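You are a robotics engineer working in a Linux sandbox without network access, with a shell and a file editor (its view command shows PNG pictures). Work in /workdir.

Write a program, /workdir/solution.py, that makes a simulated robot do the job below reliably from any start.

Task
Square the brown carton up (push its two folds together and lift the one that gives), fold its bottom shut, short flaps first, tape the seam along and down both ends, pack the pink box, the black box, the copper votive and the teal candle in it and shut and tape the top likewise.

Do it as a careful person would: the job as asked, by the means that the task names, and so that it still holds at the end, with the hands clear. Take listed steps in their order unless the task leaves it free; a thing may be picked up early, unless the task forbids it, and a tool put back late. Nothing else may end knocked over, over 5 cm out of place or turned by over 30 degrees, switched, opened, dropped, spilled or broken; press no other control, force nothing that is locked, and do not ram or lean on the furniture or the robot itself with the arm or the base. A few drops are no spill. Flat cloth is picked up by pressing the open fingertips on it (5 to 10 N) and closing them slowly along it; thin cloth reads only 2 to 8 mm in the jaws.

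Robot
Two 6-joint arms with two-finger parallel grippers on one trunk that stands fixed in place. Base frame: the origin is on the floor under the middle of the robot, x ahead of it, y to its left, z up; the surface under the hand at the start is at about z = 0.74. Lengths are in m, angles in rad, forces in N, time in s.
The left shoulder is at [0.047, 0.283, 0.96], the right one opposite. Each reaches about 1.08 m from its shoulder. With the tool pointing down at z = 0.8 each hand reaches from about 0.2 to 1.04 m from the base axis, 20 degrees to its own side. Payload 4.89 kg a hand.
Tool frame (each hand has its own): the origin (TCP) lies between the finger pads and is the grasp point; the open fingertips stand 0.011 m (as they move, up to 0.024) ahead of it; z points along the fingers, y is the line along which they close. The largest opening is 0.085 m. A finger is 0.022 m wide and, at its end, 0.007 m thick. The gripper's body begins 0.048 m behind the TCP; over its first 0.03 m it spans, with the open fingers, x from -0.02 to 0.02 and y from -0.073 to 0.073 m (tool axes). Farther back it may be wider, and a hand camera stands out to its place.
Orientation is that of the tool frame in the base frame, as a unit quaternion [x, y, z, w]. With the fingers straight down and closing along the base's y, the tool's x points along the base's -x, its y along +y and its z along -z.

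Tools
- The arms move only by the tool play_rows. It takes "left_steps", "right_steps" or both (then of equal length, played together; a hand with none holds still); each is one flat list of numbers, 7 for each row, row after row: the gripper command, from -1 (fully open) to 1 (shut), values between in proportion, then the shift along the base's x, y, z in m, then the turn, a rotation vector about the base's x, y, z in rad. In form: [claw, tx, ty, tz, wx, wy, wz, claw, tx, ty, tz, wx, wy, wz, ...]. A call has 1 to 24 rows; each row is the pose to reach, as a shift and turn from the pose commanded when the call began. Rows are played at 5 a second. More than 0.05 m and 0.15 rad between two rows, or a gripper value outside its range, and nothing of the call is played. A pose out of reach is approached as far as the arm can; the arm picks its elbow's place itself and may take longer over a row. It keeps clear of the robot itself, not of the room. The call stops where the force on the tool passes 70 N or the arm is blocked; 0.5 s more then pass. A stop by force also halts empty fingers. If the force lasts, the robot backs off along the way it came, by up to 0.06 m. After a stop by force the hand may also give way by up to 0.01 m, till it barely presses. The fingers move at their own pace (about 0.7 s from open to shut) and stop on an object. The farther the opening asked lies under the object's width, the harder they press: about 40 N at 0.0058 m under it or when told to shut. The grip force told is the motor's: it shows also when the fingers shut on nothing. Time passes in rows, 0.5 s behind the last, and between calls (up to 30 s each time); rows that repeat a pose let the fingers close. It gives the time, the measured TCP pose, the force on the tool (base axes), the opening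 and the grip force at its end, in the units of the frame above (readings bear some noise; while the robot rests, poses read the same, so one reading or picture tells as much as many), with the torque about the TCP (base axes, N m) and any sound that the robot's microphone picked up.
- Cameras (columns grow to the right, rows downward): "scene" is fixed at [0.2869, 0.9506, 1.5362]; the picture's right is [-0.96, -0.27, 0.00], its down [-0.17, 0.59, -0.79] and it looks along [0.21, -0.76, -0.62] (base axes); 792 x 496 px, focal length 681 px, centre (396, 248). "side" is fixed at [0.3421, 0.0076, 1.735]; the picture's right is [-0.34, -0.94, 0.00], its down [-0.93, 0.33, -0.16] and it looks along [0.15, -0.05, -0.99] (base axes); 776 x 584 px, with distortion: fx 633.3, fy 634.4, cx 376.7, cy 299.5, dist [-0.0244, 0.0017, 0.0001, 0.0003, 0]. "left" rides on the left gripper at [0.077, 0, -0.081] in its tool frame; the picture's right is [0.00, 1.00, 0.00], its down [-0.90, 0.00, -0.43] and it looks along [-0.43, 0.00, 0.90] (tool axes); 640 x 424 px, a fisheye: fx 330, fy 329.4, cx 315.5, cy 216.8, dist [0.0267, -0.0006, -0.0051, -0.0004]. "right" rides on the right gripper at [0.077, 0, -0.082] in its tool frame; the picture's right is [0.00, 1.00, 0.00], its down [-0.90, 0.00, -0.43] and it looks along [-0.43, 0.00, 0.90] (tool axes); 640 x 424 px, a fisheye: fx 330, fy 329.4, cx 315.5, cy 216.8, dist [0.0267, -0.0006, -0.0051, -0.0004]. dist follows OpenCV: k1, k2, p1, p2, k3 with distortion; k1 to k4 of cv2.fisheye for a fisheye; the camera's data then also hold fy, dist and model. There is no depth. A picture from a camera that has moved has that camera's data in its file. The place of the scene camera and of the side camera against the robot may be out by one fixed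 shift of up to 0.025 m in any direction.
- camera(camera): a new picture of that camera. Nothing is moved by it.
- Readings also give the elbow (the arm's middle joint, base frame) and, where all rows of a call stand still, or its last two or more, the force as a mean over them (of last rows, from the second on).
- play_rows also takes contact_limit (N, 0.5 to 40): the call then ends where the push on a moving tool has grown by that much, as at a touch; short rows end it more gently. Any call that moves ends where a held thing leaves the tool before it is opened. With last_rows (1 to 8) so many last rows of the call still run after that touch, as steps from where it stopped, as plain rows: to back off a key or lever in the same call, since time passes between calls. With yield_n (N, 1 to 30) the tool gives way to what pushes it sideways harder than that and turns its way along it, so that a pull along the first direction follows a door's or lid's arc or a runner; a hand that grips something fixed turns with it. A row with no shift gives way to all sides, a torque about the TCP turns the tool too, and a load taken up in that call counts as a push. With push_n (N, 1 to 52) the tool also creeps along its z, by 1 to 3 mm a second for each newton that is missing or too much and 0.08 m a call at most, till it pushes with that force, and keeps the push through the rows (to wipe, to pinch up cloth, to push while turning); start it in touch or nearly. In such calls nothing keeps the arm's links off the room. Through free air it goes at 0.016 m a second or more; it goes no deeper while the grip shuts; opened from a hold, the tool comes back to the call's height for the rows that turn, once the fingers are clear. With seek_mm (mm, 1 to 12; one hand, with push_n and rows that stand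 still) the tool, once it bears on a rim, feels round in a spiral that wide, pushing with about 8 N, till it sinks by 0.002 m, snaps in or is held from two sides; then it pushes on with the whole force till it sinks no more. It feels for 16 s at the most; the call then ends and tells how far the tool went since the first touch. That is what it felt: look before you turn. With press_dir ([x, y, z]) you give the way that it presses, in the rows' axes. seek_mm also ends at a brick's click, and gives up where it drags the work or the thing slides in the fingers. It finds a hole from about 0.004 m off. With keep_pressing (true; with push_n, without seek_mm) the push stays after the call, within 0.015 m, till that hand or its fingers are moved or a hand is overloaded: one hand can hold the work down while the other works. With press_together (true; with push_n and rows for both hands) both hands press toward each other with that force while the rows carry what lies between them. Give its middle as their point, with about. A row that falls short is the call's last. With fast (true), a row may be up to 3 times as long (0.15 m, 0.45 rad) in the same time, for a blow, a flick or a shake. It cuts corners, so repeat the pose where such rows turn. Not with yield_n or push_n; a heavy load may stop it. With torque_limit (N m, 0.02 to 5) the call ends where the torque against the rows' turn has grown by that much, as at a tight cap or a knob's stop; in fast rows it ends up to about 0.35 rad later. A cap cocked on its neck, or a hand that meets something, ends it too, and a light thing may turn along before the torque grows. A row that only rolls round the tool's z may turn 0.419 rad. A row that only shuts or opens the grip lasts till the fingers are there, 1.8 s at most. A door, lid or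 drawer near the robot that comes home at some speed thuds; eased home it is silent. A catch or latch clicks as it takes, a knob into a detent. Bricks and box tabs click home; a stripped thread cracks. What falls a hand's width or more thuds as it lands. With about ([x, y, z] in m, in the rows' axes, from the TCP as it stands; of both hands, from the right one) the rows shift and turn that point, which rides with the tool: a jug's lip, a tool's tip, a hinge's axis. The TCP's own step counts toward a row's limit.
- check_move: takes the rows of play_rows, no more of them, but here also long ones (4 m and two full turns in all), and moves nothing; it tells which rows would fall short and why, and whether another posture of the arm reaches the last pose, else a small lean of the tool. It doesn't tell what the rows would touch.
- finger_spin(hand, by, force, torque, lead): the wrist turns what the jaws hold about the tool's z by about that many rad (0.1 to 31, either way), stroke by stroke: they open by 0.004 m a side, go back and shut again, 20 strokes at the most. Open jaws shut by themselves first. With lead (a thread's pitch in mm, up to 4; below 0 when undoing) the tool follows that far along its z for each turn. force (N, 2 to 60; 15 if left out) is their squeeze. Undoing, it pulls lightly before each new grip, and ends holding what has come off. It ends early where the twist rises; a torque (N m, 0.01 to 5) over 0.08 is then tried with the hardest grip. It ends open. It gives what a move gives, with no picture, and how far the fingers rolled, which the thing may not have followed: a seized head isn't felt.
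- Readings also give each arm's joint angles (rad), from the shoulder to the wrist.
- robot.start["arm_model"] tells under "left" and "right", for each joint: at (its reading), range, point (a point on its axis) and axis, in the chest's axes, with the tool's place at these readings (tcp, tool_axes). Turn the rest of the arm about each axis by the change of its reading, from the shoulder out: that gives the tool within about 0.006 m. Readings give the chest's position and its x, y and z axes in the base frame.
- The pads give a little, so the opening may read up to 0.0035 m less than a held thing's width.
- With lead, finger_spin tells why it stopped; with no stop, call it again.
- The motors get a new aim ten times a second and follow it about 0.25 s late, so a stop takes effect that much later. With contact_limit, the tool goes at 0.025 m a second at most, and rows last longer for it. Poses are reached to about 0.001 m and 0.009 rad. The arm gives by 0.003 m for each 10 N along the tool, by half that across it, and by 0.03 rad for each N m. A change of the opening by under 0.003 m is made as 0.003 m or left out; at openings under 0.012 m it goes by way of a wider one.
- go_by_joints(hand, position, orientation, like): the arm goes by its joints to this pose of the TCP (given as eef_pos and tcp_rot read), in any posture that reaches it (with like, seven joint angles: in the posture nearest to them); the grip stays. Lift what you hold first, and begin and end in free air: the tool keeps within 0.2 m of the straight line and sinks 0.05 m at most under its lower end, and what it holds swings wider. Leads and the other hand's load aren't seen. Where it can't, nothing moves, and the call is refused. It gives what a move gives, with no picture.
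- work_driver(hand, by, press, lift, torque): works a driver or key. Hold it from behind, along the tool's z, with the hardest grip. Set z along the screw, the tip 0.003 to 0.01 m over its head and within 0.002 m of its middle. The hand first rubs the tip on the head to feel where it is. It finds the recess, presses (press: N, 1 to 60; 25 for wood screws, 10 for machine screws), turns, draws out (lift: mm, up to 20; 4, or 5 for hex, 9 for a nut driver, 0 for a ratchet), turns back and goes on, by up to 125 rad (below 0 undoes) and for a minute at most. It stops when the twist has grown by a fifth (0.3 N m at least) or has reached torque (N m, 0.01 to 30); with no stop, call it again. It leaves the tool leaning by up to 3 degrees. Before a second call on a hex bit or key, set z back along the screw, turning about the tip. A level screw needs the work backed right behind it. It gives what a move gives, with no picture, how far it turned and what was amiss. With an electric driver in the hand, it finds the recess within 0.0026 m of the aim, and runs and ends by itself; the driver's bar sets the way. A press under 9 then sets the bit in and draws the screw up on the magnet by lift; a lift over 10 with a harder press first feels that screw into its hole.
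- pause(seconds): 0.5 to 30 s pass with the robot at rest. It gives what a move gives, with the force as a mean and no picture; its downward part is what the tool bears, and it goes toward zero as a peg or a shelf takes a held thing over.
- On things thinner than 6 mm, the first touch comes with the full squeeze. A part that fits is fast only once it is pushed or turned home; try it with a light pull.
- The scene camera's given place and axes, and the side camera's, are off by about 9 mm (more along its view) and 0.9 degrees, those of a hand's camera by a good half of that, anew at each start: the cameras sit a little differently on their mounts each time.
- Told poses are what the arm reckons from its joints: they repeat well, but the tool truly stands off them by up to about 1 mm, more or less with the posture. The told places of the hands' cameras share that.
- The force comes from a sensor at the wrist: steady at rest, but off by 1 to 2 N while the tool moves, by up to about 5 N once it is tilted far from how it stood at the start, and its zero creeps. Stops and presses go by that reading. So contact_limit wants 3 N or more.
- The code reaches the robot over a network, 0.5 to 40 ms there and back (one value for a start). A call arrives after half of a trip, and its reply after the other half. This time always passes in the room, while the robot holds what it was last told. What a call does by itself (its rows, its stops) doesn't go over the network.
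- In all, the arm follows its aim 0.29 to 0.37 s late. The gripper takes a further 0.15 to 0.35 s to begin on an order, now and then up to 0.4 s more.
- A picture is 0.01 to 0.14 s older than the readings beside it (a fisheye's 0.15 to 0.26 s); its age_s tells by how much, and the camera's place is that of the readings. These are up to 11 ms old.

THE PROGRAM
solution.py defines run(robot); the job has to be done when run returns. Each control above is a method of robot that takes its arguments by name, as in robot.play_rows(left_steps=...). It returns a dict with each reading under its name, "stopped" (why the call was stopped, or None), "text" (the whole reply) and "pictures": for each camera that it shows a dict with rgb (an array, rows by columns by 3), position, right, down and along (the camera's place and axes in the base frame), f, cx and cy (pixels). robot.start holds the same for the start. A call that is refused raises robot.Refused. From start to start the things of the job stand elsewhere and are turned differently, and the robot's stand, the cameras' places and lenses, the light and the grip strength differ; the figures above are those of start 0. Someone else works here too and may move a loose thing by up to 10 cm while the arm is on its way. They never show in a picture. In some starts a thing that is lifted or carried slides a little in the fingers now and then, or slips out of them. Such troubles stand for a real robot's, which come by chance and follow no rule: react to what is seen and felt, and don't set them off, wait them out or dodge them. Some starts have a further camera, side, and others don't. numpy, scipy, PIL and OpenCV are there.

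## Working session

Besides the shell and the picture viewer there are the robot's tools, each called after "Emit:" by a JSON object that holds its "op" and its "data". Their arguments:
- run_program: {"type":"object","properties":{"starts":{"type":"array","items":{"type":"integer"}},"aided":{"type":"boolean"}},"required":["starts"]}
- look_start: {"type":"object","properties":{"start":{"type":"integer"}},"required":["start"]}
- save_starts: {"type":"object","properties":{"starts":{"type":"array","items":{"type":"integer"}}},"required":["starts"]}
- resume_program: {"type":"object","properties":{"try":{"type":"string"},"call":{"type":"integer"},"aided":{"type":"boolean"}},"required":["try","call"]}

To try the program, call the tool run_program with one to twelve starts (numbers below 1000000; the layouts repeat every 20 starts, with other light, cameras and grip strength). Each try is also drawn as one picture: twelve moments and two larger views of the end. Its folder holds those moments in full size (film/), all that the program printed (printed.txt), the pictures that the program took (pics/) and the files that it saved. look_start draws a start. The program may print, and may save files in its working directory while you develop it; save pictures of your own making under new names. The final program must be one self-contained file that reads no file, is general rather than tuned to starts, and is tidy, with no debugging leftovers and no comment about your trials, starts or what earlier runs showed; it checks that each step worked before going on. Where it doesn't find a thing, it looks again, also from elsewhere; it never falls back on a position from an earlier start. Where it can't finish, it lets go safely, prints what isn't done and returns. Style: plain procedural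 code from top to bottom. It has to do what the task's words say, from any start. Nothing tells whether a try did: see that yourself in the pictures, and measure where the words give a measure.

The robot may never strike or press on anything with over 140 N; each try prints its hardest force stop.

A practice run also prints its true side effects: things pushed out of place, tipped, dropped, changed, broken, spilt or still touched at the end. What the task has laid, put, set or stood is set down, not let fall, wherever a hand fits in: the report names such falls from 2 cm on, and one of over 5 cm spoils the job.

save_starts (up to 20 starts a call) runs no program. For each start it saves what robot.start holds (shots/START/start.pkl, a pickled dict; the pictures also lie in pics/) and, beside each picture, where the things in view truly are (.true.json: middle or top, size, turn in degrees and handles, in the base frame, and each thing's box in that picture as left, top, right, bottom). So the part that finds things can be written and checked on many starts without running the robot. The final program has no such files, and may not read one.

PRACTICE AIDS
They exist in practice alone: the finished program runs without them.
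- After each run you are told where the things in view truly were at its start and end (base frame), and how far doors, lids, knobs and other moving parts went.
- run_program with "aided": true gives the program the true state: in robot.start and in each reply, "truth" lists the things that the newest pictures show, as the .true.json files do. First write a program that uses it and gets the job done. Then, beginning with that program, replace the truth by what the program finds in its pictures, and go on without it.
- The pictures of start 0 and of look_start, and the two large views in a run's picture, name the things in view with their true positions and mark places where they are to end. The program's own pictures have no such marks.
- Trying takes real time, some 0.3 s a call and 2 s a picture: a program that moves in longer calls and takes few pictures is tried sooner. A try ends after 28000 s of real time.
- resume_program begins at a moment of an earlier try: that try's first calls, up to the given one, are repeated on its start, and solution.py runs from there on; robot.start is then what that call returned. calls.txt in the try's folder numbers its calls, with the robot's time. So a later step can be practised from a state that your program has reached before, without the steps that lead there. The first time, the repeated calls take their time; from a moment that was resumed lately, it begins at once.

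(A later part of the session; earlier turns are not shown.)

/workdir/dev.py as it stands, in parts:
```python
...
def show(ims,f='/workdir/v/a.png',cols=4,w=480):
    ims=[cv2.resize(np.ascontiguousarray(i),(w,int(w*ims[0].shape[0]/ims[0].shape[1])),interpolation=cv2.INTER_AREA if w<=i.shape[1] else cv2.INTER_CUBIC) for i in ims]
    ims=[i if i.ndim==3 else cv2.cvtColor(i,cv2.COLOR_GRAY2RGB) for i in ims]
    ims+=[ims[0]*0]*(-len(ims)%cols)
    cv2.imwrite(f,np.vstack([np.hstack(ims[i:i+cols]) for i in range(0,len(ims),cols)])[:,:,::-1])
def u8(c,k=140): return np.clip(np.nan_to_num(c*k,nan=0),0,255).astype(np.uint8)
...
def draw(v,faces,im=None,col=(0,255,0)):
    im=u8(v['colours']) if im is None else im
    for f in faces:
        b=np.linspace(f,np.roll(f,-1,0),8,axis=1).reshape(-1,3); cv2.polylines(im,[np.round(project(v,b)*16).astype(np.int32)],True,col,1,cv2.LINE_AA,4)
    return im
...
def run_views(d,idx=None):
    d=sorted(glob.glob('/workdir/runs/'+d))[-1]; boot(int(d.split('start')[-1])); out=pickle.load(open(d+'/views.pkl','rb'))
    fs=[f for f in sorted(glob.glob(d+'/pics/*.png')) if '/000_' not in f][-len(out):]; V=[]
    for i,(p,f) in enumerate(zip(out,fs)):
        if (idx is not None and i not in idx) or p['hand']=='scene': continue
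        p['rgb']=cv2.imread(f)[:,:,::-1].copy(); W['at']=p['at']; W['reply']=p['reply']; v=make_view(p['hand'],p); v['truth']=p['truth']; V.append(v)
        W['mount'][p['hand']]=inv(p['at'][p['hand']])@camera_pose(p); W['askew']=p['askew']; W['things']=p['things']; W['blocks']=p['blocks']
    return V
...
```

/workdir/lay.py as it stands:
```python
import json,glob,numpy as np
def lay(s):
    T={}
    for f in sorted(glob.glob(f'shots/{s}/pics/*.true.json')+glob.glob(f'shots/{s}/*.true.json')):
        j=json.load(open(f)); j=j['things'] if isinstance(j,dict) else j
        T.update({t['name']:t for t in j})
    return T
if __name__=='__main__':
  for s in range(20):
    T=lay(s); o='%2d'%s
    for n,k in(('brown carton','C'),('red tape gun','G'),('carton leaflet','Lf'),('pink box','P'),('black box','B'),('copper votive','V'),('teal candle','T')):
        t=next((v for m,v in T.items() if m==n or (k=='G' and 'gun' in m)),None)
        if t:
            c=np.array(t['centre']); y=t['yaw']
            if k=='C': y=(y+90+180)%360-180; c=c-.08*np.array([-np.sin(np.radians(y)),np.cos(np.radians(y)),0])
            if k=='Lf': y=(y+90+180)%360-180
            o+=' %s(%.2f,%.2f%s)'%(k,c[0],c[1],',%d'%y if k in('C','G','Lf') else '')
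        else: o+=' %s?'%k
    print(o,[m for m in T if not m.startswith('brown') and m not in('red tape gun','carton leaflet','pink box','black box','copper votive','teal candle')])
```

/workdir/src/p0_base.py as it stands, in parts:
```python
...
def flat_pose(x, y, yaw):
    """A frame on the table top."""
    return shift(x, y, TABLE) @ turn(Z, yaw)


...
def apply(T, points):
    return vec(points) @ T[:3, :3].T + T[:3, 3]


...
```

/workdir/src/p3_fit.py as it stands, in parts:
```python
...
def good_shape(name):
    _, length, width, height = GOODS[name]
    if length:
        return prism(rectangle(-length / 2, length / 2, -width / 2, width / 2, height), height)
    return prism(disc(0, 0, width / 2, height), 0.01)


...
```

Emit:
{"op": "run_program", "data": {"starts": [102,103,104,109,110,106], "aided": true}}

```text
start 102: the program ran to its end; ended at 800 s after 345 calls; force stops 0; side effects: none; picture: runs/041_start102/film.png
truly, at the start (base frame, m): brown carton middle [0.486, 0.236, 0.742], turned -76.0 degrees; pink box middle [0.396, -0.12, 0.763], turned -102.0 degrees; brown carton inside top [0.443, 0.225, 0.823], turned -76.0 degrees; black box middle [0.608, -0.044, 0.757], turned 19.0 degrees; copper votive middle [0.309, -0.079, 0.771], turned 149.0 degrees; teal candle middle [0.306, -0.25, 0.773], turned 167.0 degrees; brown carton left top flap middle [0.565, 0.281, 0.748], turned to 0.0 degrees (shut 90.0, open 0.0); brown carton left wall middle [0.48, 0.26, 0.748], turned to 2.0 degrees (shut 90.0, open 0.0); red tape gun middle [0.473, 0.454, 0.769], turned 3.0 degrees; video lamp switch middle [0.7, -0.452, 1.033], slid to 0.008 (shut 0.0, open 0.008); brown carton front top flap middle [0.575,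 0.258, 0.742], turned to 0.0 degrees (shut 90.0, open 0.0); brown carton left bottom flap middle [0.395, 0.239, 0.748], turned to 0.0 degrees (shut 90.0, open 0.0); brown carton back wall middle [0.525, 0.081, 0.751], turned to 178.0 degrees (shut 90.0, open 0.0); brown carton back bottom flap middle [0.436, 0.058, 0.751], turned to 0.0 degrees (shut 90.0, open 0.0); brown carton front bottom flap middle [0.397, 0.214, 0.742], turned to 0.0 degrees (shut 90.0, open 0.0); carton leaflet middle [0.82, 0.023, 0.873], turned -88.0 degrees
truly, at the end (base frame, m): brown carton middle [0.456, 0.12, 0.792], turned 16.0 degrees; pink box middle [0.51, 0.08, 0.77], turned -74.0 degrees; brown carton inside top [0.48, 0.041, 0.748], turned 16.0 degrees; black box middle [0.458, 0.005, 0.764], turned -73.0 degrees; copper votive middle [0.533, 0.01, 0.778], turned 46.0 degrees; teal candle middle [0.434, 0.076, 0.78], turned -41.0 degrees; brown carton right top flap middle [0.547, 0.06, 0.839], turned to 89.7 degrees (shut 90.0, open 0.0); brown carton back top flap middle [0.498, 0.004, 0.843], turned to 90.0 degrees (shut 90.0, open 0.0); brown carton front top flap middle [0.468, 0.081, 0.843], turned to 90.0 degrees (shut 90.0, open 0.0); brown carton right wall middle [0.585, 0.072, 0.792], turned to 87.6 degrees (shut 90.0, open 0.0); brown carton left top flap middle [0.419, 0.025, 0.839], turned to 89.7 degrees (shut 90.0, open 0.0); brown carton back wall middle [0.509, -0.035, 0.792], turned to 92.4 degrees (shut 90.0, open 0.0); brown carton back bottom flap middle [0.498, 0.004, 0.742], turned to 90.0 degrees (shut 90.0, open 0.0); brown carton front bottom flap middle [0.468, 0.081, 0.742], turned to 90.0 degrees (shut 90.0, open 0.0); brown carton left wall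 middle [0.38, 0.012, 0.792], turned to 87.6 degrees (shut 90.0, open 0.0); brown carton left bottom flap middle [0.419, 0.025, 0.745], turned to 89.7 degrees (shut 90.0, open 0.0)
truly, parts that move: brown carton left top flap turns from 90 (shut) to 0 (open) degrees: 0 at the start, -47.4 to 90 on the way, 89.7 at the end; brown carton left wall turns from 90 (shut) to 0 (open) degrees: 2 at the start, 2 to 135 on the way, 87.6 at the end; video lamp switch slides from 0 (shut) to 8 (open) mm: 8 at the start, 8 to 8 on the way, 8 at the end; brown carton front top flap turns from 90 (shut) to 0 (open) degrees: 0 at the start, -45.5 to 90.3 on the way, 90 at the end; brown carton left bottom flap turns from 90 (shut) to 0 (open) degrees: 0 at the start, -0.6 to 92.5 on the way, 89.7 at the end; brown carton back wall turns from 90 (shut) to 0 (open) degrees: 178 at the start, 45 to 178 on the way, 92.4 at the end; brown carton back bottom flap turns from 90 (shut) to 0 (open) degrees: 0 at the start, 0 to 90.3 on the way, 90 at the end; brown carton front bottom flap turns from 90 (shut) to 0 (open) degrees: 0 at the start, 0 to 90.3 on the way, 90 at the end
FAILED 9 tape its top Stuck('the tape does not hold') t=792

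start 103: the program ran to its end; ended at 590 s after 277 calls; force stops 0; side effects: none; picture: runs/041_start103/film.png
truly, at the start (base frame, m): brown carton middle [0.78, 0.169, 0.742], turned -106.0 degrees; pink box middle [0.733, -0.266, 0.763], turned -21.0 degrees; brown carton inside top [0.737, 0.182, 0.823], turned -106.0 degrees; black box middle [0.557, -0.133, 0.757], turned 46.0 degrees; copper votive middle [0.558, 0.082, 0.771], turned 176.0 degrees; teal candle middle [0.467, 0.052, 0.773], turned 100.0 degrees; brown carton right bottom flap middle [0.644, 0.016, 0.745], turned to -0.0 degrees (shut 90.0, open 0.0); brown carton back bottom flap middle [0.647, 0.042, 0.751], turned to 0.0 degrees (shut 90.0, open 0.0); brown carton back wall middle [0.735, 0.016, 0.751], turned to 178.0 degrees (shut 90.0, open 0.0); brown carton back top flap middle [0.822, -0.01, 0.751], turned to 0.0 degrees (shut 90.0, open 0.0); brown carton left bottom flap middle [0.703, 0.218, 0.748], turned to 0.0 degrees (shut 90.0, open 0.0); brown carton front bottom flap middle [0.692, 0.195, 0.742], turned to 0.0 degrees (shut 90.0, open 0.0); carton leaflet middle [0.974, -0.113, 0.873], turned -129.0 degrees; brown carton left wall middle [0.787, 0.193, 0.748], turned to 2.0 degrees (shut 90.0, open 0.0)
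truly, at the end (base frame, m): brown carton middle [0.527, 0.06, 0.792], turned 8.0 degrees; pink box middle [0.576, 0.014, 0.77], turned -82.0 degrees; brown carton inside top [0.539, -0.021, 0.748], turned 8.0 degrees; black box middle [0.751, -0.38, 0.757], turned 150.0 degrees; copper votive middle [0.721, -0.184, 0.771], turned -4.0 degrees; teal candle middle [0.6, -0.23, 0.773], turned 70.0 degrees; video lamp switch middle [0.526, -0.46, 1.033], slid to 0.008 (shut 0.0, open 0.008); video lamp middle [0.415, -0.488, 0.513], turned 45.0 degrees; brown carton back top flap middle [0.559, -0.115, 0.881], turned to -20.8 degrees (shut 90.0, open 0.0)
truly, parts that move: brown carton right bottom flap turns from 90 (shut) to 0 (open) degrees: -0 at the start, -2.8 to 92.1 on the way, 89.8 at the end; brown carton back bottom flap turns from 90 (shut) to 0 (open) degrees: 0 at the start, 0 to 90.3 on the way, 90.1 at the end; brown carton back wall turns from 90 (shut) to 0 (open) degrees: 178 at the start, 45 to 178 on the way, 92.4 at the end; brown carton back top flap turns from 90 (shut) to 0 (open) degrees: 0 at the start, -46.1 to 1.9 on the way, -20.8 at the end; brown carton left bottom flap turns from 90 (shut) to 0 (open) degrees: 0 at the start, 0 to 91.1 on the way, 89.8 at the end; brown carton front bottom flap turns from 90 (shut) to 0 (open) degrees: 0 at the start, 0 to 90.3 on the way, 90.1 at the end; brown carton left wall turns from 90 (shut) to 0 (open) degrees: 2 at the start, 2 to 135 on the way, 87.6 at the end; video lamp switch slides from 0 (shut) to 8 (open) mm: 8 at the start, 8 to 8 on the way, 8 at the end
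FAILED 7 pack the goods Stuck('the black box could not be picked up') t=582

start 104: the program ran to its end; ended at 91 s after 45 calls; force stops 0; side effects: none; picture: runs/041_start104/film.png
truly, at the start (base frame, m): pink box middle [0.253, -0.196, 0.763], turned -48.0 degrees; brown carton inside top [0.307, 0.123, 0.823], turned -63.0 degrees; black box middle [0.567, -0.193, 0.757], turned -139.0 degrees; copper votive middle [0.433, -0.25, 0.771], turned -37.0 degrees; teal candle middle [0.347, -0.245, 0.773], turned 101.0 degrees; video lamp switch middle [0.65, -0.502, 1.033], slid to 0.008 (shut 0.0, open 0.008); brown carton left top flap middle [0.413, 0.205, 0.748], turned to 0.0 degrees (shut 90.0, open 0.0); brown carton front top flap middle [0.428, 0.185, 0.742], turned to 0.0 degrees (shut 90.0, open 0.0); red tape gun middle [0.436, 0.416, 0.769], turned 11.0 degrees; brown carton back top flap middle [0.501, 0.042, 0.751], turned to 0.0 degrees (shut 90.0, open 0.0); carton leaflet middle [0.743, 0.009, 0.873], turned -91.0 degrees; brown carton left wall middle [0.335, 0.166, 0.748], turned to 2.0 degrees (shut 90.0, open 0.0); brown carton right top flap middle [0.509, 0.018, 0.745], turned to -0.0 degrees (shut 90.0, open 0.0); brown carton back wall middle [0.419, 0.001, 0.751], turned to 178.0 degrees (shut 90.0, open 0.0); brown carton right wall middle [0.431, -0.022, 0.745], turned to 2.0 degrees (shut 90.0, open 0.0); brown carton left bottom flap middle [0.257, 0.126, 0.748], turned to 0.0 degrees (shut 90.0, open 0.0)
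truly, at the end (base frame, m): brown carton middle [0.384, 0.008, 0.742], turned -93.0 degrees; pink box middle [0.253, -0.196, 0.763], turned -48.0 degrees; brown carton inside top [0.339, 0.01, 0.823], turned -93.0 degrees; black box middle [0.567, -0.193, 0.757], turned -139.0 degrees; copper votive middle [0.433, -0.25, 0.771], turned -37.0 degrees; teal candle middle [0.347, -0.245, 0.773], turned 101.0 degrees; brown carton back bottom flap middle [0.291, -0.02, 0.902], turned to 0.0 degrees (shut 90.0, open 0.0); brown carton back wall middle [0.382, -0.024, 0.902], turned to 101.7 degrees (shut 90.0, open 0.0); brown carton back top flap middle [0.473, -0.029, 0.902], turned to 0.0 degrees (shut 90.0, open 0.0); brown carton left bottom flap middle [0.301, 0.103, 0.822], turned to -0.0 degrees (shut 90.0, open 0.0); brown carton left wall middle [0.388, 0.098, 0.822], turned to 78.3 degrees (shut 90.0, open 0.0); brown carton right bottom flap middle [0.29, -0.111, 0.821], turned to -0.0 degrees (shut 90.0, open 0.0); brown carton right wall middle [0.378, -0.115, 0.822], turned to 78.3 degrees (shut 90.0, open 0.0); brown carton left top flap middle [0.476, 0.094, 0.822], turned to -0.0 degrees (shut 90.0, open 0.0); brown carton front bottom flap middle [0.293, 0.012, 0.742], turned to 0.0 degrees (shut 90.0, open 0.0); brown carton right top flap middle [0.465, -0.119, 0.821], turned to -0.0 degrees (shut 90.0, open 0.0)
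truly, parts that move: video lamp switch slides from 0 (shut) to 8 (open) mm: 8 at the start, 8 to 8 on the way, 8 at the end; brown carton left top flap turns from 90 (shut) to 0 (open) degrees: 0 at the start, 0 to 0 on the way, -0 at the end; brown carton front top flap turns from 90 (shut) to 0 (open) degrees: 0 at the start, 0 to 0.1 on the way, 0.1 at the end; brown carton back top flap turns from 90 (shut) to 0 (open) degrees: 0 at the start, 0 to 0 on the way, 0 at the end; brown carton left wall turns from 90 (shut) to 0 (open) degrees: 2 at the start, 2 to 131.7 on the way, 78.3 at the end; brown carton right top flap turns from 90 (shut) to 0 (open) degrees: -0 at the start, -0 to -0 on the way, -0 at the end; brown carton back wall turns from 90 (shut) to 0 (open) degrees: 178 at the start, 48.3 to 178 on the way, 101.7 at the end; brown carton right wall turns from 90 (shut) to 0 (open) degrees: 2 at the start, 2 to 78.3 on the way, 78.3 at the end
FAILED 2 stand it on end Stuck('on the way: out of reach') t=83

start 109: the program ran to its end; ended at 70 s after 30 calls; force stops 0; side effects: none; picture: runs/041_start109/film.png
truly, at the start (base frame, m): brown carton middle [0.751, 0.094, 0.742], turned -131.0 degrees; pink box middle [0.447, -0.234, 0.763], turned 43.0 degrees; brown carton inside top [0.717, 0.124, 0.823], turned -131.0 degrees; black box middle [0.359, -0.173, 0.757], turned 36.0 degrees; copper votive middle [0.423, -0.068, 0.771], turned -89.0 degrees; teal candle middle [0.382, 0.084, 0.773], turned -75.0 degrees; red tape gun middle [0.87, 0.254, 0.769], turned -45.0 degrees; brown carton left bottom flap middle [0.701, 0.171, 0.748], turned to 0.0 degrees (shut 90.0, open 0.0); brown carton front bottom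 flap middle [0.682, 0.154, 0.742], turned to 0.0 degrees (shut 90.0, open 0.0); carton leaflet middle [0.744, -0.262, 0.873], turned -139.0 degrees; brown carton left wall middle [0.767, 0.113, 0.748], turned to 2.0 degrees (shut 90.0, open 0.0); brown carton right wall middle [0.629, -0.046, 0.745], turned to 2.0 degrees (shut 90.0, open 0.0); brown carton right top flap middle [0.695, -0.103, 0.745], turned to -0.0 degrees (shut 90.0, open 0.0); brown carton left top flap middle [0.833, 0.056, 0.748], turned to 0.0 degrees (shut 90.0, open 0.0); brown carton back wall middle [0.646, -0.026, 0.751], turned to 178.0 degrees (shut 90.0, open 0.0); brown carton back top flap middle [0.715, -0.086, 0.751], turned to 0.0 degrees (shut 90.0, open 0.0)
truly, at the end (base frame, m): brown carton middle [0.751, 0.094, 0.742], turned -131.0 degrees; pink box middle [0.448, -0.234, 0.763], turned 43.0 degrees; brown carton inside top [0.717, 0.124, 0.823], turned -131.0 degrees; black box middle [0.359, -0.173, 0.757], turned 36.0 degrees; copper votive middle [0.423, -0.069, 0.771], turned -90.0 degrees; teal candle middle [0.382, 0.084, 0.773], turned -75.0 degrees; brown carton right bottom flap middle [0.563, 0.012, 0.745], turned to -0.0 degrees (shut 90.0, open 0.0); brown carton back bottom flap middle [0.577, 0.034, 0.751], turned to 0.0 degrees (shut 90.0, open 0.0); brown carton right wall middle [0.629, -0.046, 0.745], turned to 2.0 degrees (shut 90.0, open 0.0); brown carton back wall middle [0.646, -0.026, 0.751], turned to 178.0 degrees (shut 90.0, open 0.0); brown carton right top flap middle [0.695, -0.103, 0.745], turned to -0.0 degrees (shut 90.0, open 0.0); brown carton back top flap middle [0.715, -0.086, 0.751], turned to 0.0 degrees (shut 90.0, open 0.0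); carton leaflet middle [0.744, -0.262, 0.873], turned -139.0 degrees; brown carton front bottom flap middle [0.682, 0.154, 0.742], turned to 0.0 degrees (shut 90.0, open 0.0); brown carton left bottom flap middle [0.701, 0.171, 0.748], turned to 0.0 degrees (shut 90.0, open 0.0)
truly, parts that move: brown carton left bottom flap turns from 90 (shut) to 0 (open) degrees: 0 at the start, 0 to 0 on the way, 0 at the end; brown carton front bottom flap turns from 90 (shut) to 0 (open) degrees: 0 at the start, 0 to 0 on the way, 0 at the end; brown carton left wall turns from 90 (shut) to 0 (open) degrees: 2 at the start, 2 to 2 on the way, 2 at the end; brown carton right wall turns from 90 (shut) to 0 (open) degrees: 2 at the start, 2 to 2 on the way, 2 at the end; brown carton right top flap turns from 90 (shut) to 0 (open) degrees: -0 at the start, -0 to -0 on the way, -0 at the end; brown carton left top flap turns from 90 (shut) to 0 (open) degrees: 0 at the start, 0 to 0 on the way, 0 at the end; brown carton back wall turns from 90 (shut) to 0 (open) degrees: 178 at the start, 178 to 178 on the way, 178 at the end; brown carton back top flap turns from 90 (shut) to 0 (open) degrees: 0 at the start, 0 to 0 on the way, 0 at the end
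FAILED 1 square the carton up Stuck('no place to look from') t=63

start 110: the program ran to its end; ended at 648 s after 273 calls; force stops 0; side effects: none; picture: runs/041_start110/film.png
truly, at the start (base frame, m): brown carton middle [0.456, 0.314, 0.742], turned -94.0 degrees; pink box middle [0.517, -0.006, 0.763], turned 13.0 degrees; brown carton inside top [0.412, 0.317, 0.823], turned -94.0 degrees; black box middle [0.648, -0.021, 0.757], turned 14.0 degrees; copper votive middle [0.474, -0.113, 0.771], turned 135.0 degrees; teal candle middle [0.39, -0.036, 0.773], turned 108.0 degrees; red tape gun middle [0.437, 0.551, 0.769], turned 13.0 degrees; brown carton left wall middle [0.458, 0.339, 0.748], turned to 2.0 degrees (shut 90.0, open 0.0); brown carton left top flap middle [0.545, 0.332, 0.748], turned to 0.0 degrees (shut 90.0, open 0.0); brown carton front top flap middle [0.547, 0.307, 0.742], turned to 0.0 degrees (shut 90.0, open 0.0); brown carton left bottom flap middle [0.371, 0.345, 0.748], turned to 0.0 degrees (shut 90.0, open 0.0); brown carton front bottom flap middle [0.365, 0.32, 0.742], turned to 0.0 degrees (shut 90.0, open 0.0); carton leaflet middle [0.758, 0.256, 0.873], turned -83.0 degrees; brown carton back wall middle [0.445, 0.154, 0.751], turned to 178.0 degrees (shut 90.0, open 0.0); brown carton back top flap middle [0.536, 0.148, 0.751], turned to 0.0 degrees (shut 90.0, open 0.0); brown carton back bottom flap middle [0.354, 0.161, 0.751], turned to 0.0 degrees (shut 90.0, open 0.0)
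truly, at the end (base frame, m): brown carton middle [0.413, 0.087, 0.792], turned 7.0 degrees; pink box middle [0.46, 0.039, 0.77], turned 97.0 degrees; brown carton inside top [0.422, 0.006, 0.748], turned 7.0 degrees; black box middle [0.648, -0.021, 0.757], turned 14.0 degrees; copper votive middle [0.69, -0.125, 0.771], turned 28.0 degrees; teal candle middle [0.6, -0.125, 0.773], turned -102.0 degrees; brown carton right top flap middle [0.545, 0.021, 0.877], turned to -20.3 degrees (shut 90.0, open 0.0); brown carton back top flap middle [0.439, -0.09, 0.881], turned to -22.2 degrees (shut 90.0, open 0.0); brown carton right wall middle [0.531, 0.019, 0.792], turned to 87.7 degrees (shut 90.0, open 0.0); brown carton back wall middle [0.438, -0.074, 0.793], turned to 92.3 degrees (shut 90.0, open 0.0); brown carton right bottom flap middle [0.491, 0.013, 0.746], turned to 89.8 degrees (shut 90.0, open 0.0); brown carton back bottom flap middle [0.433, -0.034, 0.742], turned to 90.1 degrees (shut 90.0, open 0.0); video lamp middle [0.641, -0.45, 0.513], turned 90.0 degrees; brown carton front top flap middle [0.411, 0.1, 0.882], turned to -17.9 degrees (shut 90.0, open 0.0); brown carton front bottom flap middle [0.417, 0.047, 0.742], turned to 90.0 degrees (shut 90.0, open 0.0); brown carton left top flap middle [0.305, -0.008, 0.877], turned to -20.7 degrees (shut 90.0, open 0.0)
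truly, parts that move: brown carton left wall turns from 90 (shut) to 0 (open) degrees: 2 at the start, 2 to 135 on the way, 87.7 at the end; brown carton left top flap turns from 90 (shut) to 0 (open) degrees: 0 at the start, -46.2 to 0.1 on the way, -20.7 at the end; brown carton front top flap turns from 90 (shut) to 0 (open) degrees: 0 at the start, -41 to 2.7 on the way, -17.9 at the end; brown carton left bottom flap turns from 90 (shut) to 0 (open) degrees: 0 at the start, -0.2 to 91.7 on the way, 89.8 at the end; brown carton front bottom flap turns from 90 (shut) to 0 (open) degrees: 0 at the start, 0 to 90.3 on the way, 90 at the end; brown carton back wall turns from 90 (shut) to 0 (open) degrees: 178 at the start, 45 to 178 on the way, 92.3 at the end; brown carton back top flap turns from 90 (shut) to 0 (open) degrees: 0 at the start, -48.7 to 1.7 on the way, -22.2 at the end; brown carton back bottom flap turns from 90 (shut) to 0 (open) degrees: 0 at the start, 0 to 90.3 on the way, 90.1 at the end
FAILED 7 pack the goods Stuck('the black box could not be packed') t=640

start 106: the program ran to its end; ended at 508 s after 231 calls; force stops 0; side effects: none; picture: runs/041_start106/film.png
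truly, at the start (base frame, m): brown carton middle [0.48, 0.146, 0.742], turned -82.0 degrees; pink box middle [0.304, -0.066, 0.763], turned -15.0 degrees; brown carton inside top [0.436, 0.14, 0.823], turned -82.0 degrees; black box middle [0.707, -0.158, 0.757], turned -140.0 degrees; copper votive middle [0.47, -0.175, 0.771], turned -53.0 degrees; teal candle middle [0.388, -0.171, 0.773], turned 112.0 degrees; video lamp switch middle [0.7, -0.402, 1.033], slid to 0.008 (shut 0.0, open 0.008); carton leaflet middle [0.755, 0.272, 0.873], turned -95.0 degrees; brown carton left top flap middle [0.563, 0.183, 0.748], turned to 0.0 degrees (shut 90.0, open 0.0); brown carton left wall middle [0.477, 0.171, 0.748], turned to 2.0 degrees (shut 90.0, open 0.0); brown carton front top flap middle [0.571, 0.159, 0.742], turned to 0.0 degrees (shut 90.0, open 0.0); brown carton left bottom flap middle [0.39, 0.159, 0.748], turned to 0.0 degrees (shut 90.0, open 0.0); brown carton back top flap middle [0.593, 0.001, 0.751], turned to 0.0 degrees (shut 90.0, open 0.0); brown carton right wall middle [0.507, -0.037, 0.745], turned to 2.0 degrees (shut 90.0, open 0.0); brown carton front bottom flap middle [0.39, 0.133, 0.742], turned to 0.0 degrees (shut 90.0, open 0.0); brown carton back wall middle [0.503, -0.012, 0.751], turned to 178.0 degrees (shut 90.0, open 0.0)
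truly, at the end (base frame, m): brown carton middle [0.407, 0.058, 0.792], turned 7.0 degrees; pink box middle [0.299, 0.296, 0.763], turned -180.0 degrees; brown carton inside top [0.417, -0.023, 0.748], turned 7.0 degrees; black box middle [0.707, -0.158, 0.757], turned -140.0 degrees; copper votive middle [0.704, -0.049, 0.771], turned 112.0 degrees; teal candle middle [0.598, -0.184, 0.773], turned -82.0 degrees; brown carton front top flap middle [0.405, 0.072, 0.881], turned to -20.5 degrees (shut 90.0, open 0.0); brown carton left top flap middle [0.3, -0.038, 0.877], turned to -20.3 degrees (shut 90.0, open 0.0); red tape gun middle [0.457, 0.503, 0.769], turned -2.0 degrees; brown carton front bottom flap middle [0.412, 0.018, 0.742], turned to 90.0 degrees (shut 90.0, open 0.0); brown carton left wall middle [0.314, -0.036, 0.792], turned to 87.6 degrees (shut 90.0, open 0.0); brown carton right top flap middle [0.541, -0.006, 0.877], turned to -20.7 degrees (shut 90.0, open 0.0); brown carton left bottom flap middle [0.355, -0.029, 0.746], turned to 89.8 degrees (shut 90.0, open 0.0); brown carton right wall middle [0.526, -0.009, 0.792], turned to 87.6 degrees (shut 90.0, open 0.0); brown carton right bottom flap middle [0.486, -0.016, 0.746], turned to 89.8 degrees (shut 90.0, open 0.0); brown carton back top flap middle [0.436, -0.117, 0.881], turned to -19.8 degrees (shut 90.0, open 0.0)
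truly, parts that move: video lamp switch slides from 0 (shut) to 8 (open) mm: 8 at the start, 8 to 8 on the way, 8 at the end; brown carton left top flap turns from 90 (shut) to 0 (open) degrees: 0 at the start, -45.3 to 0.1 on the way, -20.3 at the end; brown carton left wall turns from 90 (shut) to 0 (open) degrees: 2 at the start, 2 to 135 on the way, 87.6 at the end; brown carton front top flap turns from 90 (shut) to 0 (open) degrees: 0 at the start, -45.5 to 3.1 on the way, -20.5 at the end; brown carton left bottom flap turns from 90 (shut) to 0 (open) degrees: 0 at the start, -0.3 to 91.2 on the way, 89.8 at the end; brown carton back top flap turns from 90 (shut) to 0 (open) degrees: 0 at the start, -44.5 to 1.8 on the way, -19.8 at the end; brown carton right wall turns from 90 (shut) to 0 (open) degrees: 2 at the start, 2 to 90.6 on the way, 87.6 at the end; brown carton front bottom flap turns from 90 (shut) to 0 (open) degrees: 0 at the start, 0 to 90.3 on the way, 90 at the end
FAILED 7 pack the goods Stuck('on the way: stopped in row 1 (left hand): the arm was blocked (arm near the other arm); the commanded pose is now the measured one') t=500
```

```bash
cd /workdir && ./lg 041_start102 9 | cut -c1-150 | awk '/tape heard|heard|gun|pic|near|@/' | head -n 70; ./lg 041_start102 4 | cut -c1-150 | awk '/tape heard|heard|near|@/'
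```

```text
 570.1 gun slant 10
574.7 pic 35 left [0.456,0.119,0.792] 17.0 90 bbf=90 btf=89 fbf=90 ftf=89 ltf=89 rbf=89 rtf=89
 574.7 gun [0.47 0.454 3.198] 0.854 0.694
 609.4 l[291,-14,977] F-6,-1,-4 o22g35 heard: rip
 615.4 l[311,-9,1046] F-4,-1,-4 o22g35 heard: snap,rip,rip
 618.6 l[354,4,1057] F-4,-1,12 o22g34 heard: rip
 618.6 tape heard 4 1 False
 621.0 l[312,-9,1137] F-2,0,-5 o22g35 heard: snap
641.6 pic 36 left [0.456,0.119,0.792] 17.0 90 bbf=90 btf=90 fbf=90 ftf=90 lbf=89 ltf=90 rbf=89 rtf=90
644.1 pic 37 left
 644.1 gun slant 15
648.7 pic 38 left [0.456,0.119,0.792] 17.0 90 bbf=90 btf=90 fbf=90 ftf=90 ltf=90 rbf=89 rtf=90
 648.7 gun [0.472 0.454 3.162] 0.822 0.731
 686.5 l[293,-15,977] F-7,-2,-4 o22g38 heard: rip
 690.0 l[310,-9,1046] F-2,0,-5 o22g37 heard: snap,rip,rip
 693.2 l[353,4,1056] F-3,-1,6 o22g37 heard: rip
 693.2 tape heard 4 1 False
 695.6 l[310,-9,1137] F-2,0,-5 o22g36 heard: snap
 709.3 l[421,432,774] F0,-1,-3 o22g36 r[546,60,866] F1,-1,3 o60 @ 1 (left hand): TOUCH
716.7 pic 39 left [0.456,0.119,0.792] 17.0 90 bbf=90 btf=90 fbf=90 ftf=90 lbf=89 ltf=89 rbf=89 rtf=89
720.1 pic 40 left
 720.1 gun slant 15
724.7 pic 41 left [0.456,0.119,0.792] 17.0 90 bbf=90 btf=90 fbf=90 ftf=90 ltf=89 rbf=89 rtf=89
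 724.7 gun [0.472 0.454 3.149] 0.832 0.766
 757.7 l[293,-15,976] F-6,-2,-5 o22g36 heard: rip
 762.4 l[312,-8,1045] F-3,-1,-4 o22g36 heard: snap,rip,rip
 765.6 l[355,5,1056] F-3,-1,8 o22g36 heard: rip
 765.6 tape heard 4 1 False
 768.0 l[312,-9,1136] F-2,0,-5 o22g36 heard: snap
 781.6 l[422,433,771] F-1,-2,-2 o22g36 r[548,61,865] F0,-1,3 o60 @ 1 (left hand): TOUCH
788.9 pic 42 left [0.456,0.12,0.792] 16.0 90 bbf=90 btf=90 fbf=90 ftf=90 lbf=89 ltf=89 rbf=89 rtf=89
792.3 pic 43 left
 229.9 l[319,-32,1122] F-3,-1,-4 o22g36 heard: rip,rip
 233.2 l[360,-16,1135] F-5,-2,15 o22g36 heard: rip
 233.2 tape heard 3 0 True
 244.0 l[399,0,1136] F-2,-1,4 o22g36 heard: rip
 246.1 l[433,14,1137] F-3,0,3 o22g36 heard: rip
 246.1 tape heard 2 0 True
 263.2 l[488,36,1137] F-3,0,4 o22g36 heard: rip,rip
 266.6 l[573,71,1134] F-2,-1,4 o22g36 heard: rip,rip
 276.0 l[686,116,1088] F-2,0,0 o22g36 heard: rip
 280.3 l[706,124,1085] F-2,-1,2 o22g36 heard: rip
 282.8 tape heard 6 0 True
 286.4 l[712,127,1042] F1,2,-4 o22g35 heard: rip
 286.4 near,top,far -0.114 0.014 0.118
 286.4 tape heard 1 0 True
 288.5 l[692,119,1058] F1,1,-4 o22g36 heard: snap
 305.1 l[419,433,771] F1,-1,-1 o22g35 @ 1 (left hand): TOUCH
```

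```bash
cd /workdir && ./lg 041_start103 7 | cut -c1-170 | tail -n 42 | head -n 32; echo; ./lg 041_start109 1 | cut -c1-170 | head -n 40
```

```text
559.4 pic 43 right [0.527,0.06,0.792] 8.0 90 btf=-20
 559.4 black box [ 0.751 -0.381 150.147] 0.566 0.972
 559.4 grasp black box (0.751 -0.381 0.740 | -29.9) 0.006
 563.2 r[752,-382,860] F1,0,0 o59 hardest press of base,trunk or arm so far: 83 N | 
563.2 pic 44 right [0.527,0.06,0.792] 8.0 90 bbf=90 btf=-20 rbf=89 rtf=-20
 563.2 black box [ 0.757 -0.405 63.488] 0.367 0.434
 563.2 black box [ 0.761 -0.406 55.674] 0.364 0.337
 563.2 black box [ 0.791 -0.434 138.42 ] 0.364 0.242
 567.1 r[724,-428,990] F0,0,0 o59 hardest press of base,trunk or arm so far: 83 N | 
567.1 pic 45 right [0.527,0.06,0.792] 8.0 90 btf=-20 rtf=-20
 567.1 black box [ 0.752 -0.38 -29.877] 0.508 0.939
 567.1 grasp black box (0.752 -0.380 0.740 | -29.9) 0.006
 570.9 r[754,-381,860] F0,0,1 o59 hardest press of base,trunk or arm so far: 83 N | 
570.9 pic 46 right [0.527,0.06,0.792] 8.0 90 bbf=90 btf=-20 rbf=89 rtf=-20
 570.9 black box [ 0.75 -0.381 -27.166] 0.374 0.638
 570.9 black box [ 0.778 -0.418 134.025] 0.376 0.366
 570.9 black box [ 0.772 -0.404 81.025] 0.321 0.177
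 574.8 r[684,-498,957] F2,0,0 o59 hardest press of base,trunk or arm so far: 83 N | 
574.8 pic 47 right [0.527,0.06,0.792] 8.0 90 btf=-20
 574.8 black box [ 0.751 -0.381 150.182] 0.581 0.972
 574.8 grasp black box (0.751 -0.381 0.740 | -29.8) 0.006
 578.6 l[501,550,1219] F0,1,0 o0 r[752,-382,860] F1,0,1 o59 hardest press of base,trunk or arm so far: 83 N | 
578.6 pic 48 right [0.527,0.06,0.792] 8.0 90 bbf=90 btf=-20 rbf=89 rtf=-20
 578.6 black box [ 0.765 -0.408 58.35 ] 0.37 0.347
 578.6 black box [ 0.758 -0.406 64.265] 0.36 0.394
 578.6 black box [ 0.791 -0.434 138.556] 0.38 0.228
 582.5 r[683,-500,957] F1,0,0 o59 hardest press of base,trunk or arm so far: 83 N | 
582.5 pic 49 right [0.527,0.06,0.792] 8.0 90 btf=-20
 582.5 black box [ 0.751 -0.381 150.027] 0.564 0.972
 582.5 Traceback (most recent call last):
 File "solution.py",line 1890,in run
 step()

 16.4 ===== 1 square the carton up
 16.4 station (0.460 -0.060 0.740 | 8.0) 32 place (0.659 0.034 0.740 | -40.9) ['copper votive','teal candle','black box','pink box']
 16.4 parking copper votive (0.450 -0.245 0.740 | -120.0)
 16.4 grasp copper votive (0.423 -0.070 0.740 | -150.0) 0.04
 36.7 l[500,550,1220] F0,0,0 o85 r[421,-71,887] F0,-1,0 o64
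36.7 pic 8 right [0.751,0.094,0.742] -131.0 0 lw=2
 36.7 copper votive [ 0.423 -0.068 2.338] 0.857 0.886
 37.8 r[420,-70,852] F0,0,0 o64
 40.7 r[420,-70,797] F0,0,0 o64
 42.5 r[420,-70,797] F0,-1,0 o50g18
 44.5 r[420,-71,916] F0,0,-1 o50g18
 47.0 r[448,-248,897] F0,0,-1 o50g18
 50.1 r[448,-248,842] F0,-1,-1 o50g18 @ 2 (right hand): TOUCH
 50.1 set down @ 2 (right hand): TOUCH
 51.3 r[447,-248,896] F0,-1,-1 o50g18
 53.8 r[420,-70,897] F0,0,-1 o50g18
 58.8 r[420,-70,796] F0,0,-1 o50g18 @ 3 (right hand): TOUCH
 58.8 set down @ 3 (right hand): TOUCH
 60.6 r[420,-71,796] F0,-1,0 o58
 62.6 r[414,-74,896] F0,-1,0 o58
 62.6 Traceback (most recent call last):
 File "solution.py",line 1890,in run
 step()
 File "solution.py",line 1468,in square_up
 place = make_room()
 File "solution.py",line 1421,in make_room
 stuck = next((name for name,spot in moves if not set_aside(name,spot)),None)
 File "solution.py",line 1421,in <genexpr>
 stuck = next((name for name,spot in moves if not set_aside(name,spot)),None)
 File "solution.py",line 1403,in set_aside
 look_over_goods()
 File "solution.py",line 1411,in look_over_goods
 find_again(name)
 File "solution.py",line 1378,in find_again
 if not seek(name):
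 File "solution.py",line 1039,in seek
 found = find(name,inspect(last[:3,3],distance,swing,hands),near)
 File "solution.py",line 1016,in inspect
 poses[hand] = vantage(hand,target,distance,swing,poses.get(HANDS[hand == 'left']))
 File "solution.py",line 1008,in vantage
```

```bash
cd /workdir && grep -n -m2 "hardest press" runs/041_start103/log.txt | cut -c1-400; ./lg 041_start103 1 | cut -c1-170 | grep -B8 -A3 -m1 "hardest"; echo; ./lg 041_start110 7 | cut -c1-170 | head -n 40 | tail -n 28; echo; ./lg 041_start106 7 | cut -c1-250 | head -n 12;  ./lg 041_start104 1 2 | cut -c1-250 | tail -n 20 | head -n 8
```

```text
276: 461.8    . l[500, 550, 1220] F[-0.5, 0.9, -0.5] o0 r[756, -273, 790] F[0.5, -0.3, 0.5] o62 the right forearm leant on something, up to 42 N | hardest press of base, trunk or arm so far: 34 N | stops so far: 2 | stopped in row 2 (right hand): the arm was blocked (forearm on something outside); the commanded pose is now t
277: 463.2    . l[500, 550, 1220] F[-0.5, 0.5, -0.7] o0 r[756, -274, 790] F[0.6, -0.3, 0.2] o62 the right forearm leant on something, up to 11 N | hardest press of base, trunk or arm so far: 34 N | stops so far: 2

 454.2 set down @ 6 (right hand): TOUCH
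 456.3 r[460,39,787] F-1,0,0 o56
 459.2 r[460,36,998] F-1,0,0 o56
 459.2 grasp black box (0.647 -0.022 0.740 | 14.9) 0.015
 463.9 r[649,-22,862] F-1,0,0 o59
463.9 pic 33 right [0.413,0.087,0.792] 7.0 90 bbf=90 btf=-22 fbf=90 ftf=-17 lbf=89 rbf=89 rtf=-20
 463.9 black box [ 0.653 -0.02 193.851] 0.484 0.568
 463.9 black box [ 0.703 -0.127 -0.36 ] 0.479 0.288
 463.9 black box [ 0.637 -0.024 13.044] 0.39 0.492
 469.7 r[598,-106,977] F0,0,1 o59
469.7 pic 34 right [0.413,0.087,0.792] 7.0 90 bbf=90 btf=-22 fbf=90 ftf=-17 ltf=-20 lw=87 rbf=89 rtf=-20
 469.7 black box [ 0.646 -0.023 15.032] 0.674 0.942
 469.7 grasp black box (0.646 -0.023 0.740 | 15.0) 0.015
 475.3 r[648,-23,861] F-1,0,0 o59
475.3 pic 35 right [0.413,0.087,0.792] 7.0 90 bbf=90 btf=-22 fbf=90 ftf=-17 lbf=89 rbf=89 rtf=-20
 475.3 black box [ 0.653 -0.021 193.813] 0.486 0.599
 475.3 black box [ 0.704 -0.128 180.846] 0.462 0.337
 475.3 black box [ 0.638 -0.025 14.253] 0.376 0.508
 481.1 r[597,-107,976] F0,0,0 o59
481.1 pic 36 right [0.413,0.087,0.792] 7.0 90 bbf=90 btf=-22 fbf=90 ftf=-17 ltf=-20 lw=87 rbf=89 rtf=-20
 481.1 black box [ 0.649 -0.033 14.108] 0.498 0.634
 481.1 black box [ 0.585 -0.04 1.268] 0.374 0.472
 481.1 black box [ 0.573 -0.04 116.379] 0.331 0.294
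 483.7 r[509,-60,1055] F0,0,0 o59
483.7 pic 37 right
 483.7 black box [ 0.664 -0.132 86.698] 0.391 0.282
 483.7 black box [ 0.809 0.617 51.822] 0.641 0.864
 483.7 grasp black box (0.809 0.617 0.740 | -128.2) -1.0

 495.0 ===== 7 pack the goods
 495.0 grasp pink box (0.300 0.295 0.740 | -180.0) 0.026
 499.0 l[506,527,1216] F0,0,0 o0 r[313,278,888] F0,0,0 o62 left hand out of reach,approached as far as the arm can: row 14 (row 14: the arm would meet the other arm; short by 0.024 m and 0.052 rad) | 
 499.6 left hand out of reach,approached as far as the arm can: row 1 (row 1: the arm would meet the other arm; short by 0.014 m and 0.035 rad) | right hand out of reach,approached as far as the arm c
 500.3 left hand out of reach,approached as far as the arm can: row 1 (row 1: the arm would meet the other arm; short by 0.014 m and 0.035 rad) | right hand out of reach,approached as far as the arm c
 500.3 Traceback (most recent call last):
 File "solution.py",line 1890,in run
 step()
 File "solution.py",line 1775,in pack_goods
 pack(name)
 File "solution.py",line 1756,in pack
 if pick_up(name) is None:
71.1 pic 12 left [0.384,0.008,0.742] -93.0 0 lw=78
71.1 pic 13 right
 71.1 lying [ 0.382 -0.01 -3.057 11.816 -0.743 0.2 8.514 5.539] 0.369 0.674
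 71.1 ===== 2 stand it on end
 76.4 l[263,-34,1139] F1,2,3 o30 r[224,-140,1404] F3,0,4 o30 @ 16 (right hand): the arm was blocked (arm near the robot's body)
 80.1 l[284,-10,1115] F-2,1,4 o30 r[223,-134,1299] F0,-3,4 o30 right hand out of reach,approached as far as the arm can: row 5 (row 5: the arm would meet the robot's body; short by 0.009 m and 0.017 r
 82.9 l[262,40,1064] F-1,1,4 o30 r[186,-116,1237] F0,-2,4 o30 right hand out of reach,approached as far as the arm can: row 4 (row 4: joint 2 at its end (1 is at the shoulder); short by 0.031 m and 0.
 82.9 Traceback (most recent call last):
```

```bash
cd /workdir && cat > t6.py <<'E'
exec(open('dev.py').read())
V=run_views('041_start103',[44,46,45])
G=flat_pose(0.751,-.381,150)
ims=[draw(v,[apply(G,f) for f in good_shape('black box')]) for v in V]
V=run_views('041_start109',[8]); ims+=[u8(V[0]['colours'])]
show(ims,cols=4,w=480)
E
python3 t6.py; ./lg 041_start109 0 -q | grep -v pic | cut -c1-150
```

```text
 0.0 ===== 0 find the things
 16.4 flat [ 0.699 0.034 -40.906] 0.865 0.974
 16.4 table [ 0.188 -0.089 -44.935] 0.403 0.446
 16.4 leaflet [ 0.746 -0.263 -49.067] 0.389 0.625
 16.4 gun [ 0.871 0.254 -45.115] 0.605 0.881
 16.4 pink box [ 0.448 -0.234 43.521] 0.263 0.789
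 16.4 pink box [ 0.449 -0.203 131.753] 0.208 0.424
 16.4 pink box [ 1.139 0.492 40.979] 0.205 0.86
 16.4 black box [ 0.36 -0.172 36.121] 0.284 0.871
 16.4 black box [ 0.36 -0.172 36.503] 0.186 0.867
 16.4 black box [ 0.876 -0.095 166.892] 0.299 0.256
 16.4 copper votive [ 0.423 -0.07 1.57 ] 0.812 0.848
 16.4 teal candle [ 0.383 0.084 -0.354] 0.695 0.896
```

View /workdir/v/a.png

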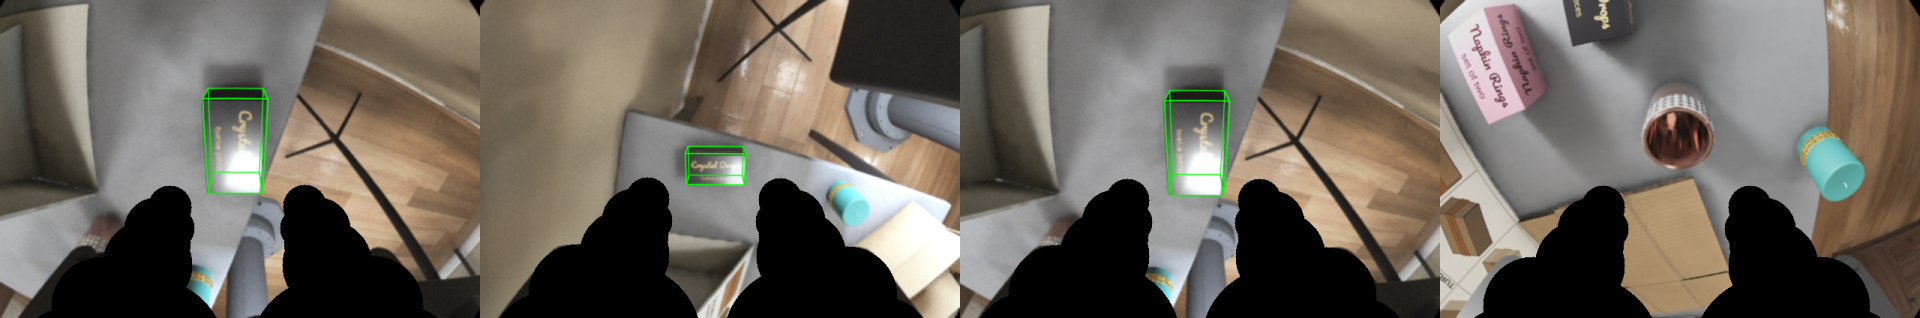

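```bash
cd /workdir && cat rect2.py; ls runs/041_start102/ runs/041_start102/film | tr '\n' ' '; ./lg 041_start102 9 | cut -c1-150 | sed -n 14,32p
```

```text
exec(open('/workdir/dev.py').read())
def wall(f,T,side=-1,H=.105):
    j=json.load(open(f[:-3]+'json')); Rm=np.c_[j['right'],j['down'],j['along']]
    y,z=np.meshgrid(np.linspace(.1,-.1,401),np.linspace(H+.025,-.025,int((H+.05)*2000)+1))
    p=(apply(T,np.stack([np.full_like(y,side*(LONG+.0018)),y,z],-1))-j['position'])@Rm; uv=p[...,:2]/p[...,2:]*j['f']+(j['cx'],j['cy'])
    im=cv2.remap(cv2.imread(f)[:,:,::-1].copy(),uv.astype(np.float32),None,cv2.INTER_CUBIC); im=np.clip(im*1.5,0,255).astype(np.uint8)
    for k in range(0,16): cv2.line(im,(0,k*20),(14,k*20),(255,255,255),1)
    return im
ims=[]
for a in sys.argv[1:]:
    d,i=a.split(':'); d=glob.glob('runs/'+d)[0]; st=pickle.load(open(d+'/state.pkl','rb')); T=st[max(st)]['things']['carton']
    ims.append(wall(sorted(glob.glob(d+'/pics/*_scene.png'))[int(i)],T))
show(ims,cols=3,w=401)
runs/041_start102/: calls.txt film film.png log.txt pics printed.txt solution.py state.pkl views.pkl  runs/041_start102/film: 00_0s.png 01_38s.png 02_80s.png 03_111s.png 04_168s.png 05_212s.png 06_292s.png 07_363s.png 08_509s.png 09_630s.png 10_793s.png 11_800s.png  590.4 r[547,60,865] F0,-2,15 o61g4
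 591.6 r[547,60,865] F0,-1,14 o61g3
 596.2 l[426,216,1010] F-2,0,-4 o22g36 
 598.7 l[446,150,1011] F-2,3,-6 o22g35 
 600.8 l[440,174,1070] F-2,0,-5 o22g34 
 606.0 l[268,-22,1033] F-2,0,-5 o22g35 
 607.8 l[276,-19,977] F-2,0,-4 o22g34 
 609.4 l[291,-14,977] F-6,-1,-4 o22g35 heard: rip
 610.7 l[293,-14,977] F-7,-2,-5 o22g35 
 611.9 
 615.4 l[311,-9,1046] F-4,-1,-4 o22g35 heard: snap,rip,rip
 618.6 l[354,4,1057] F-4,-1,12 o22g34 heard: rip
 618.6 tape heard 4 1 False
 621.0 l[312,-9,1137] F-2,0,-5 o22g35 heard: snap
 625.6 l[348,227,1351] F-3,0,-5 o22g35 
 629.6 l[419,433,939] F0,0,-4 o22g34 
 632.6 l[420,433,796] F-1,0,0 o22g35 
 634.4 l[419,433,769] F-1,0,0 o22g35 
 637.1 l[419,433,769] F0,0,0 o60 
```

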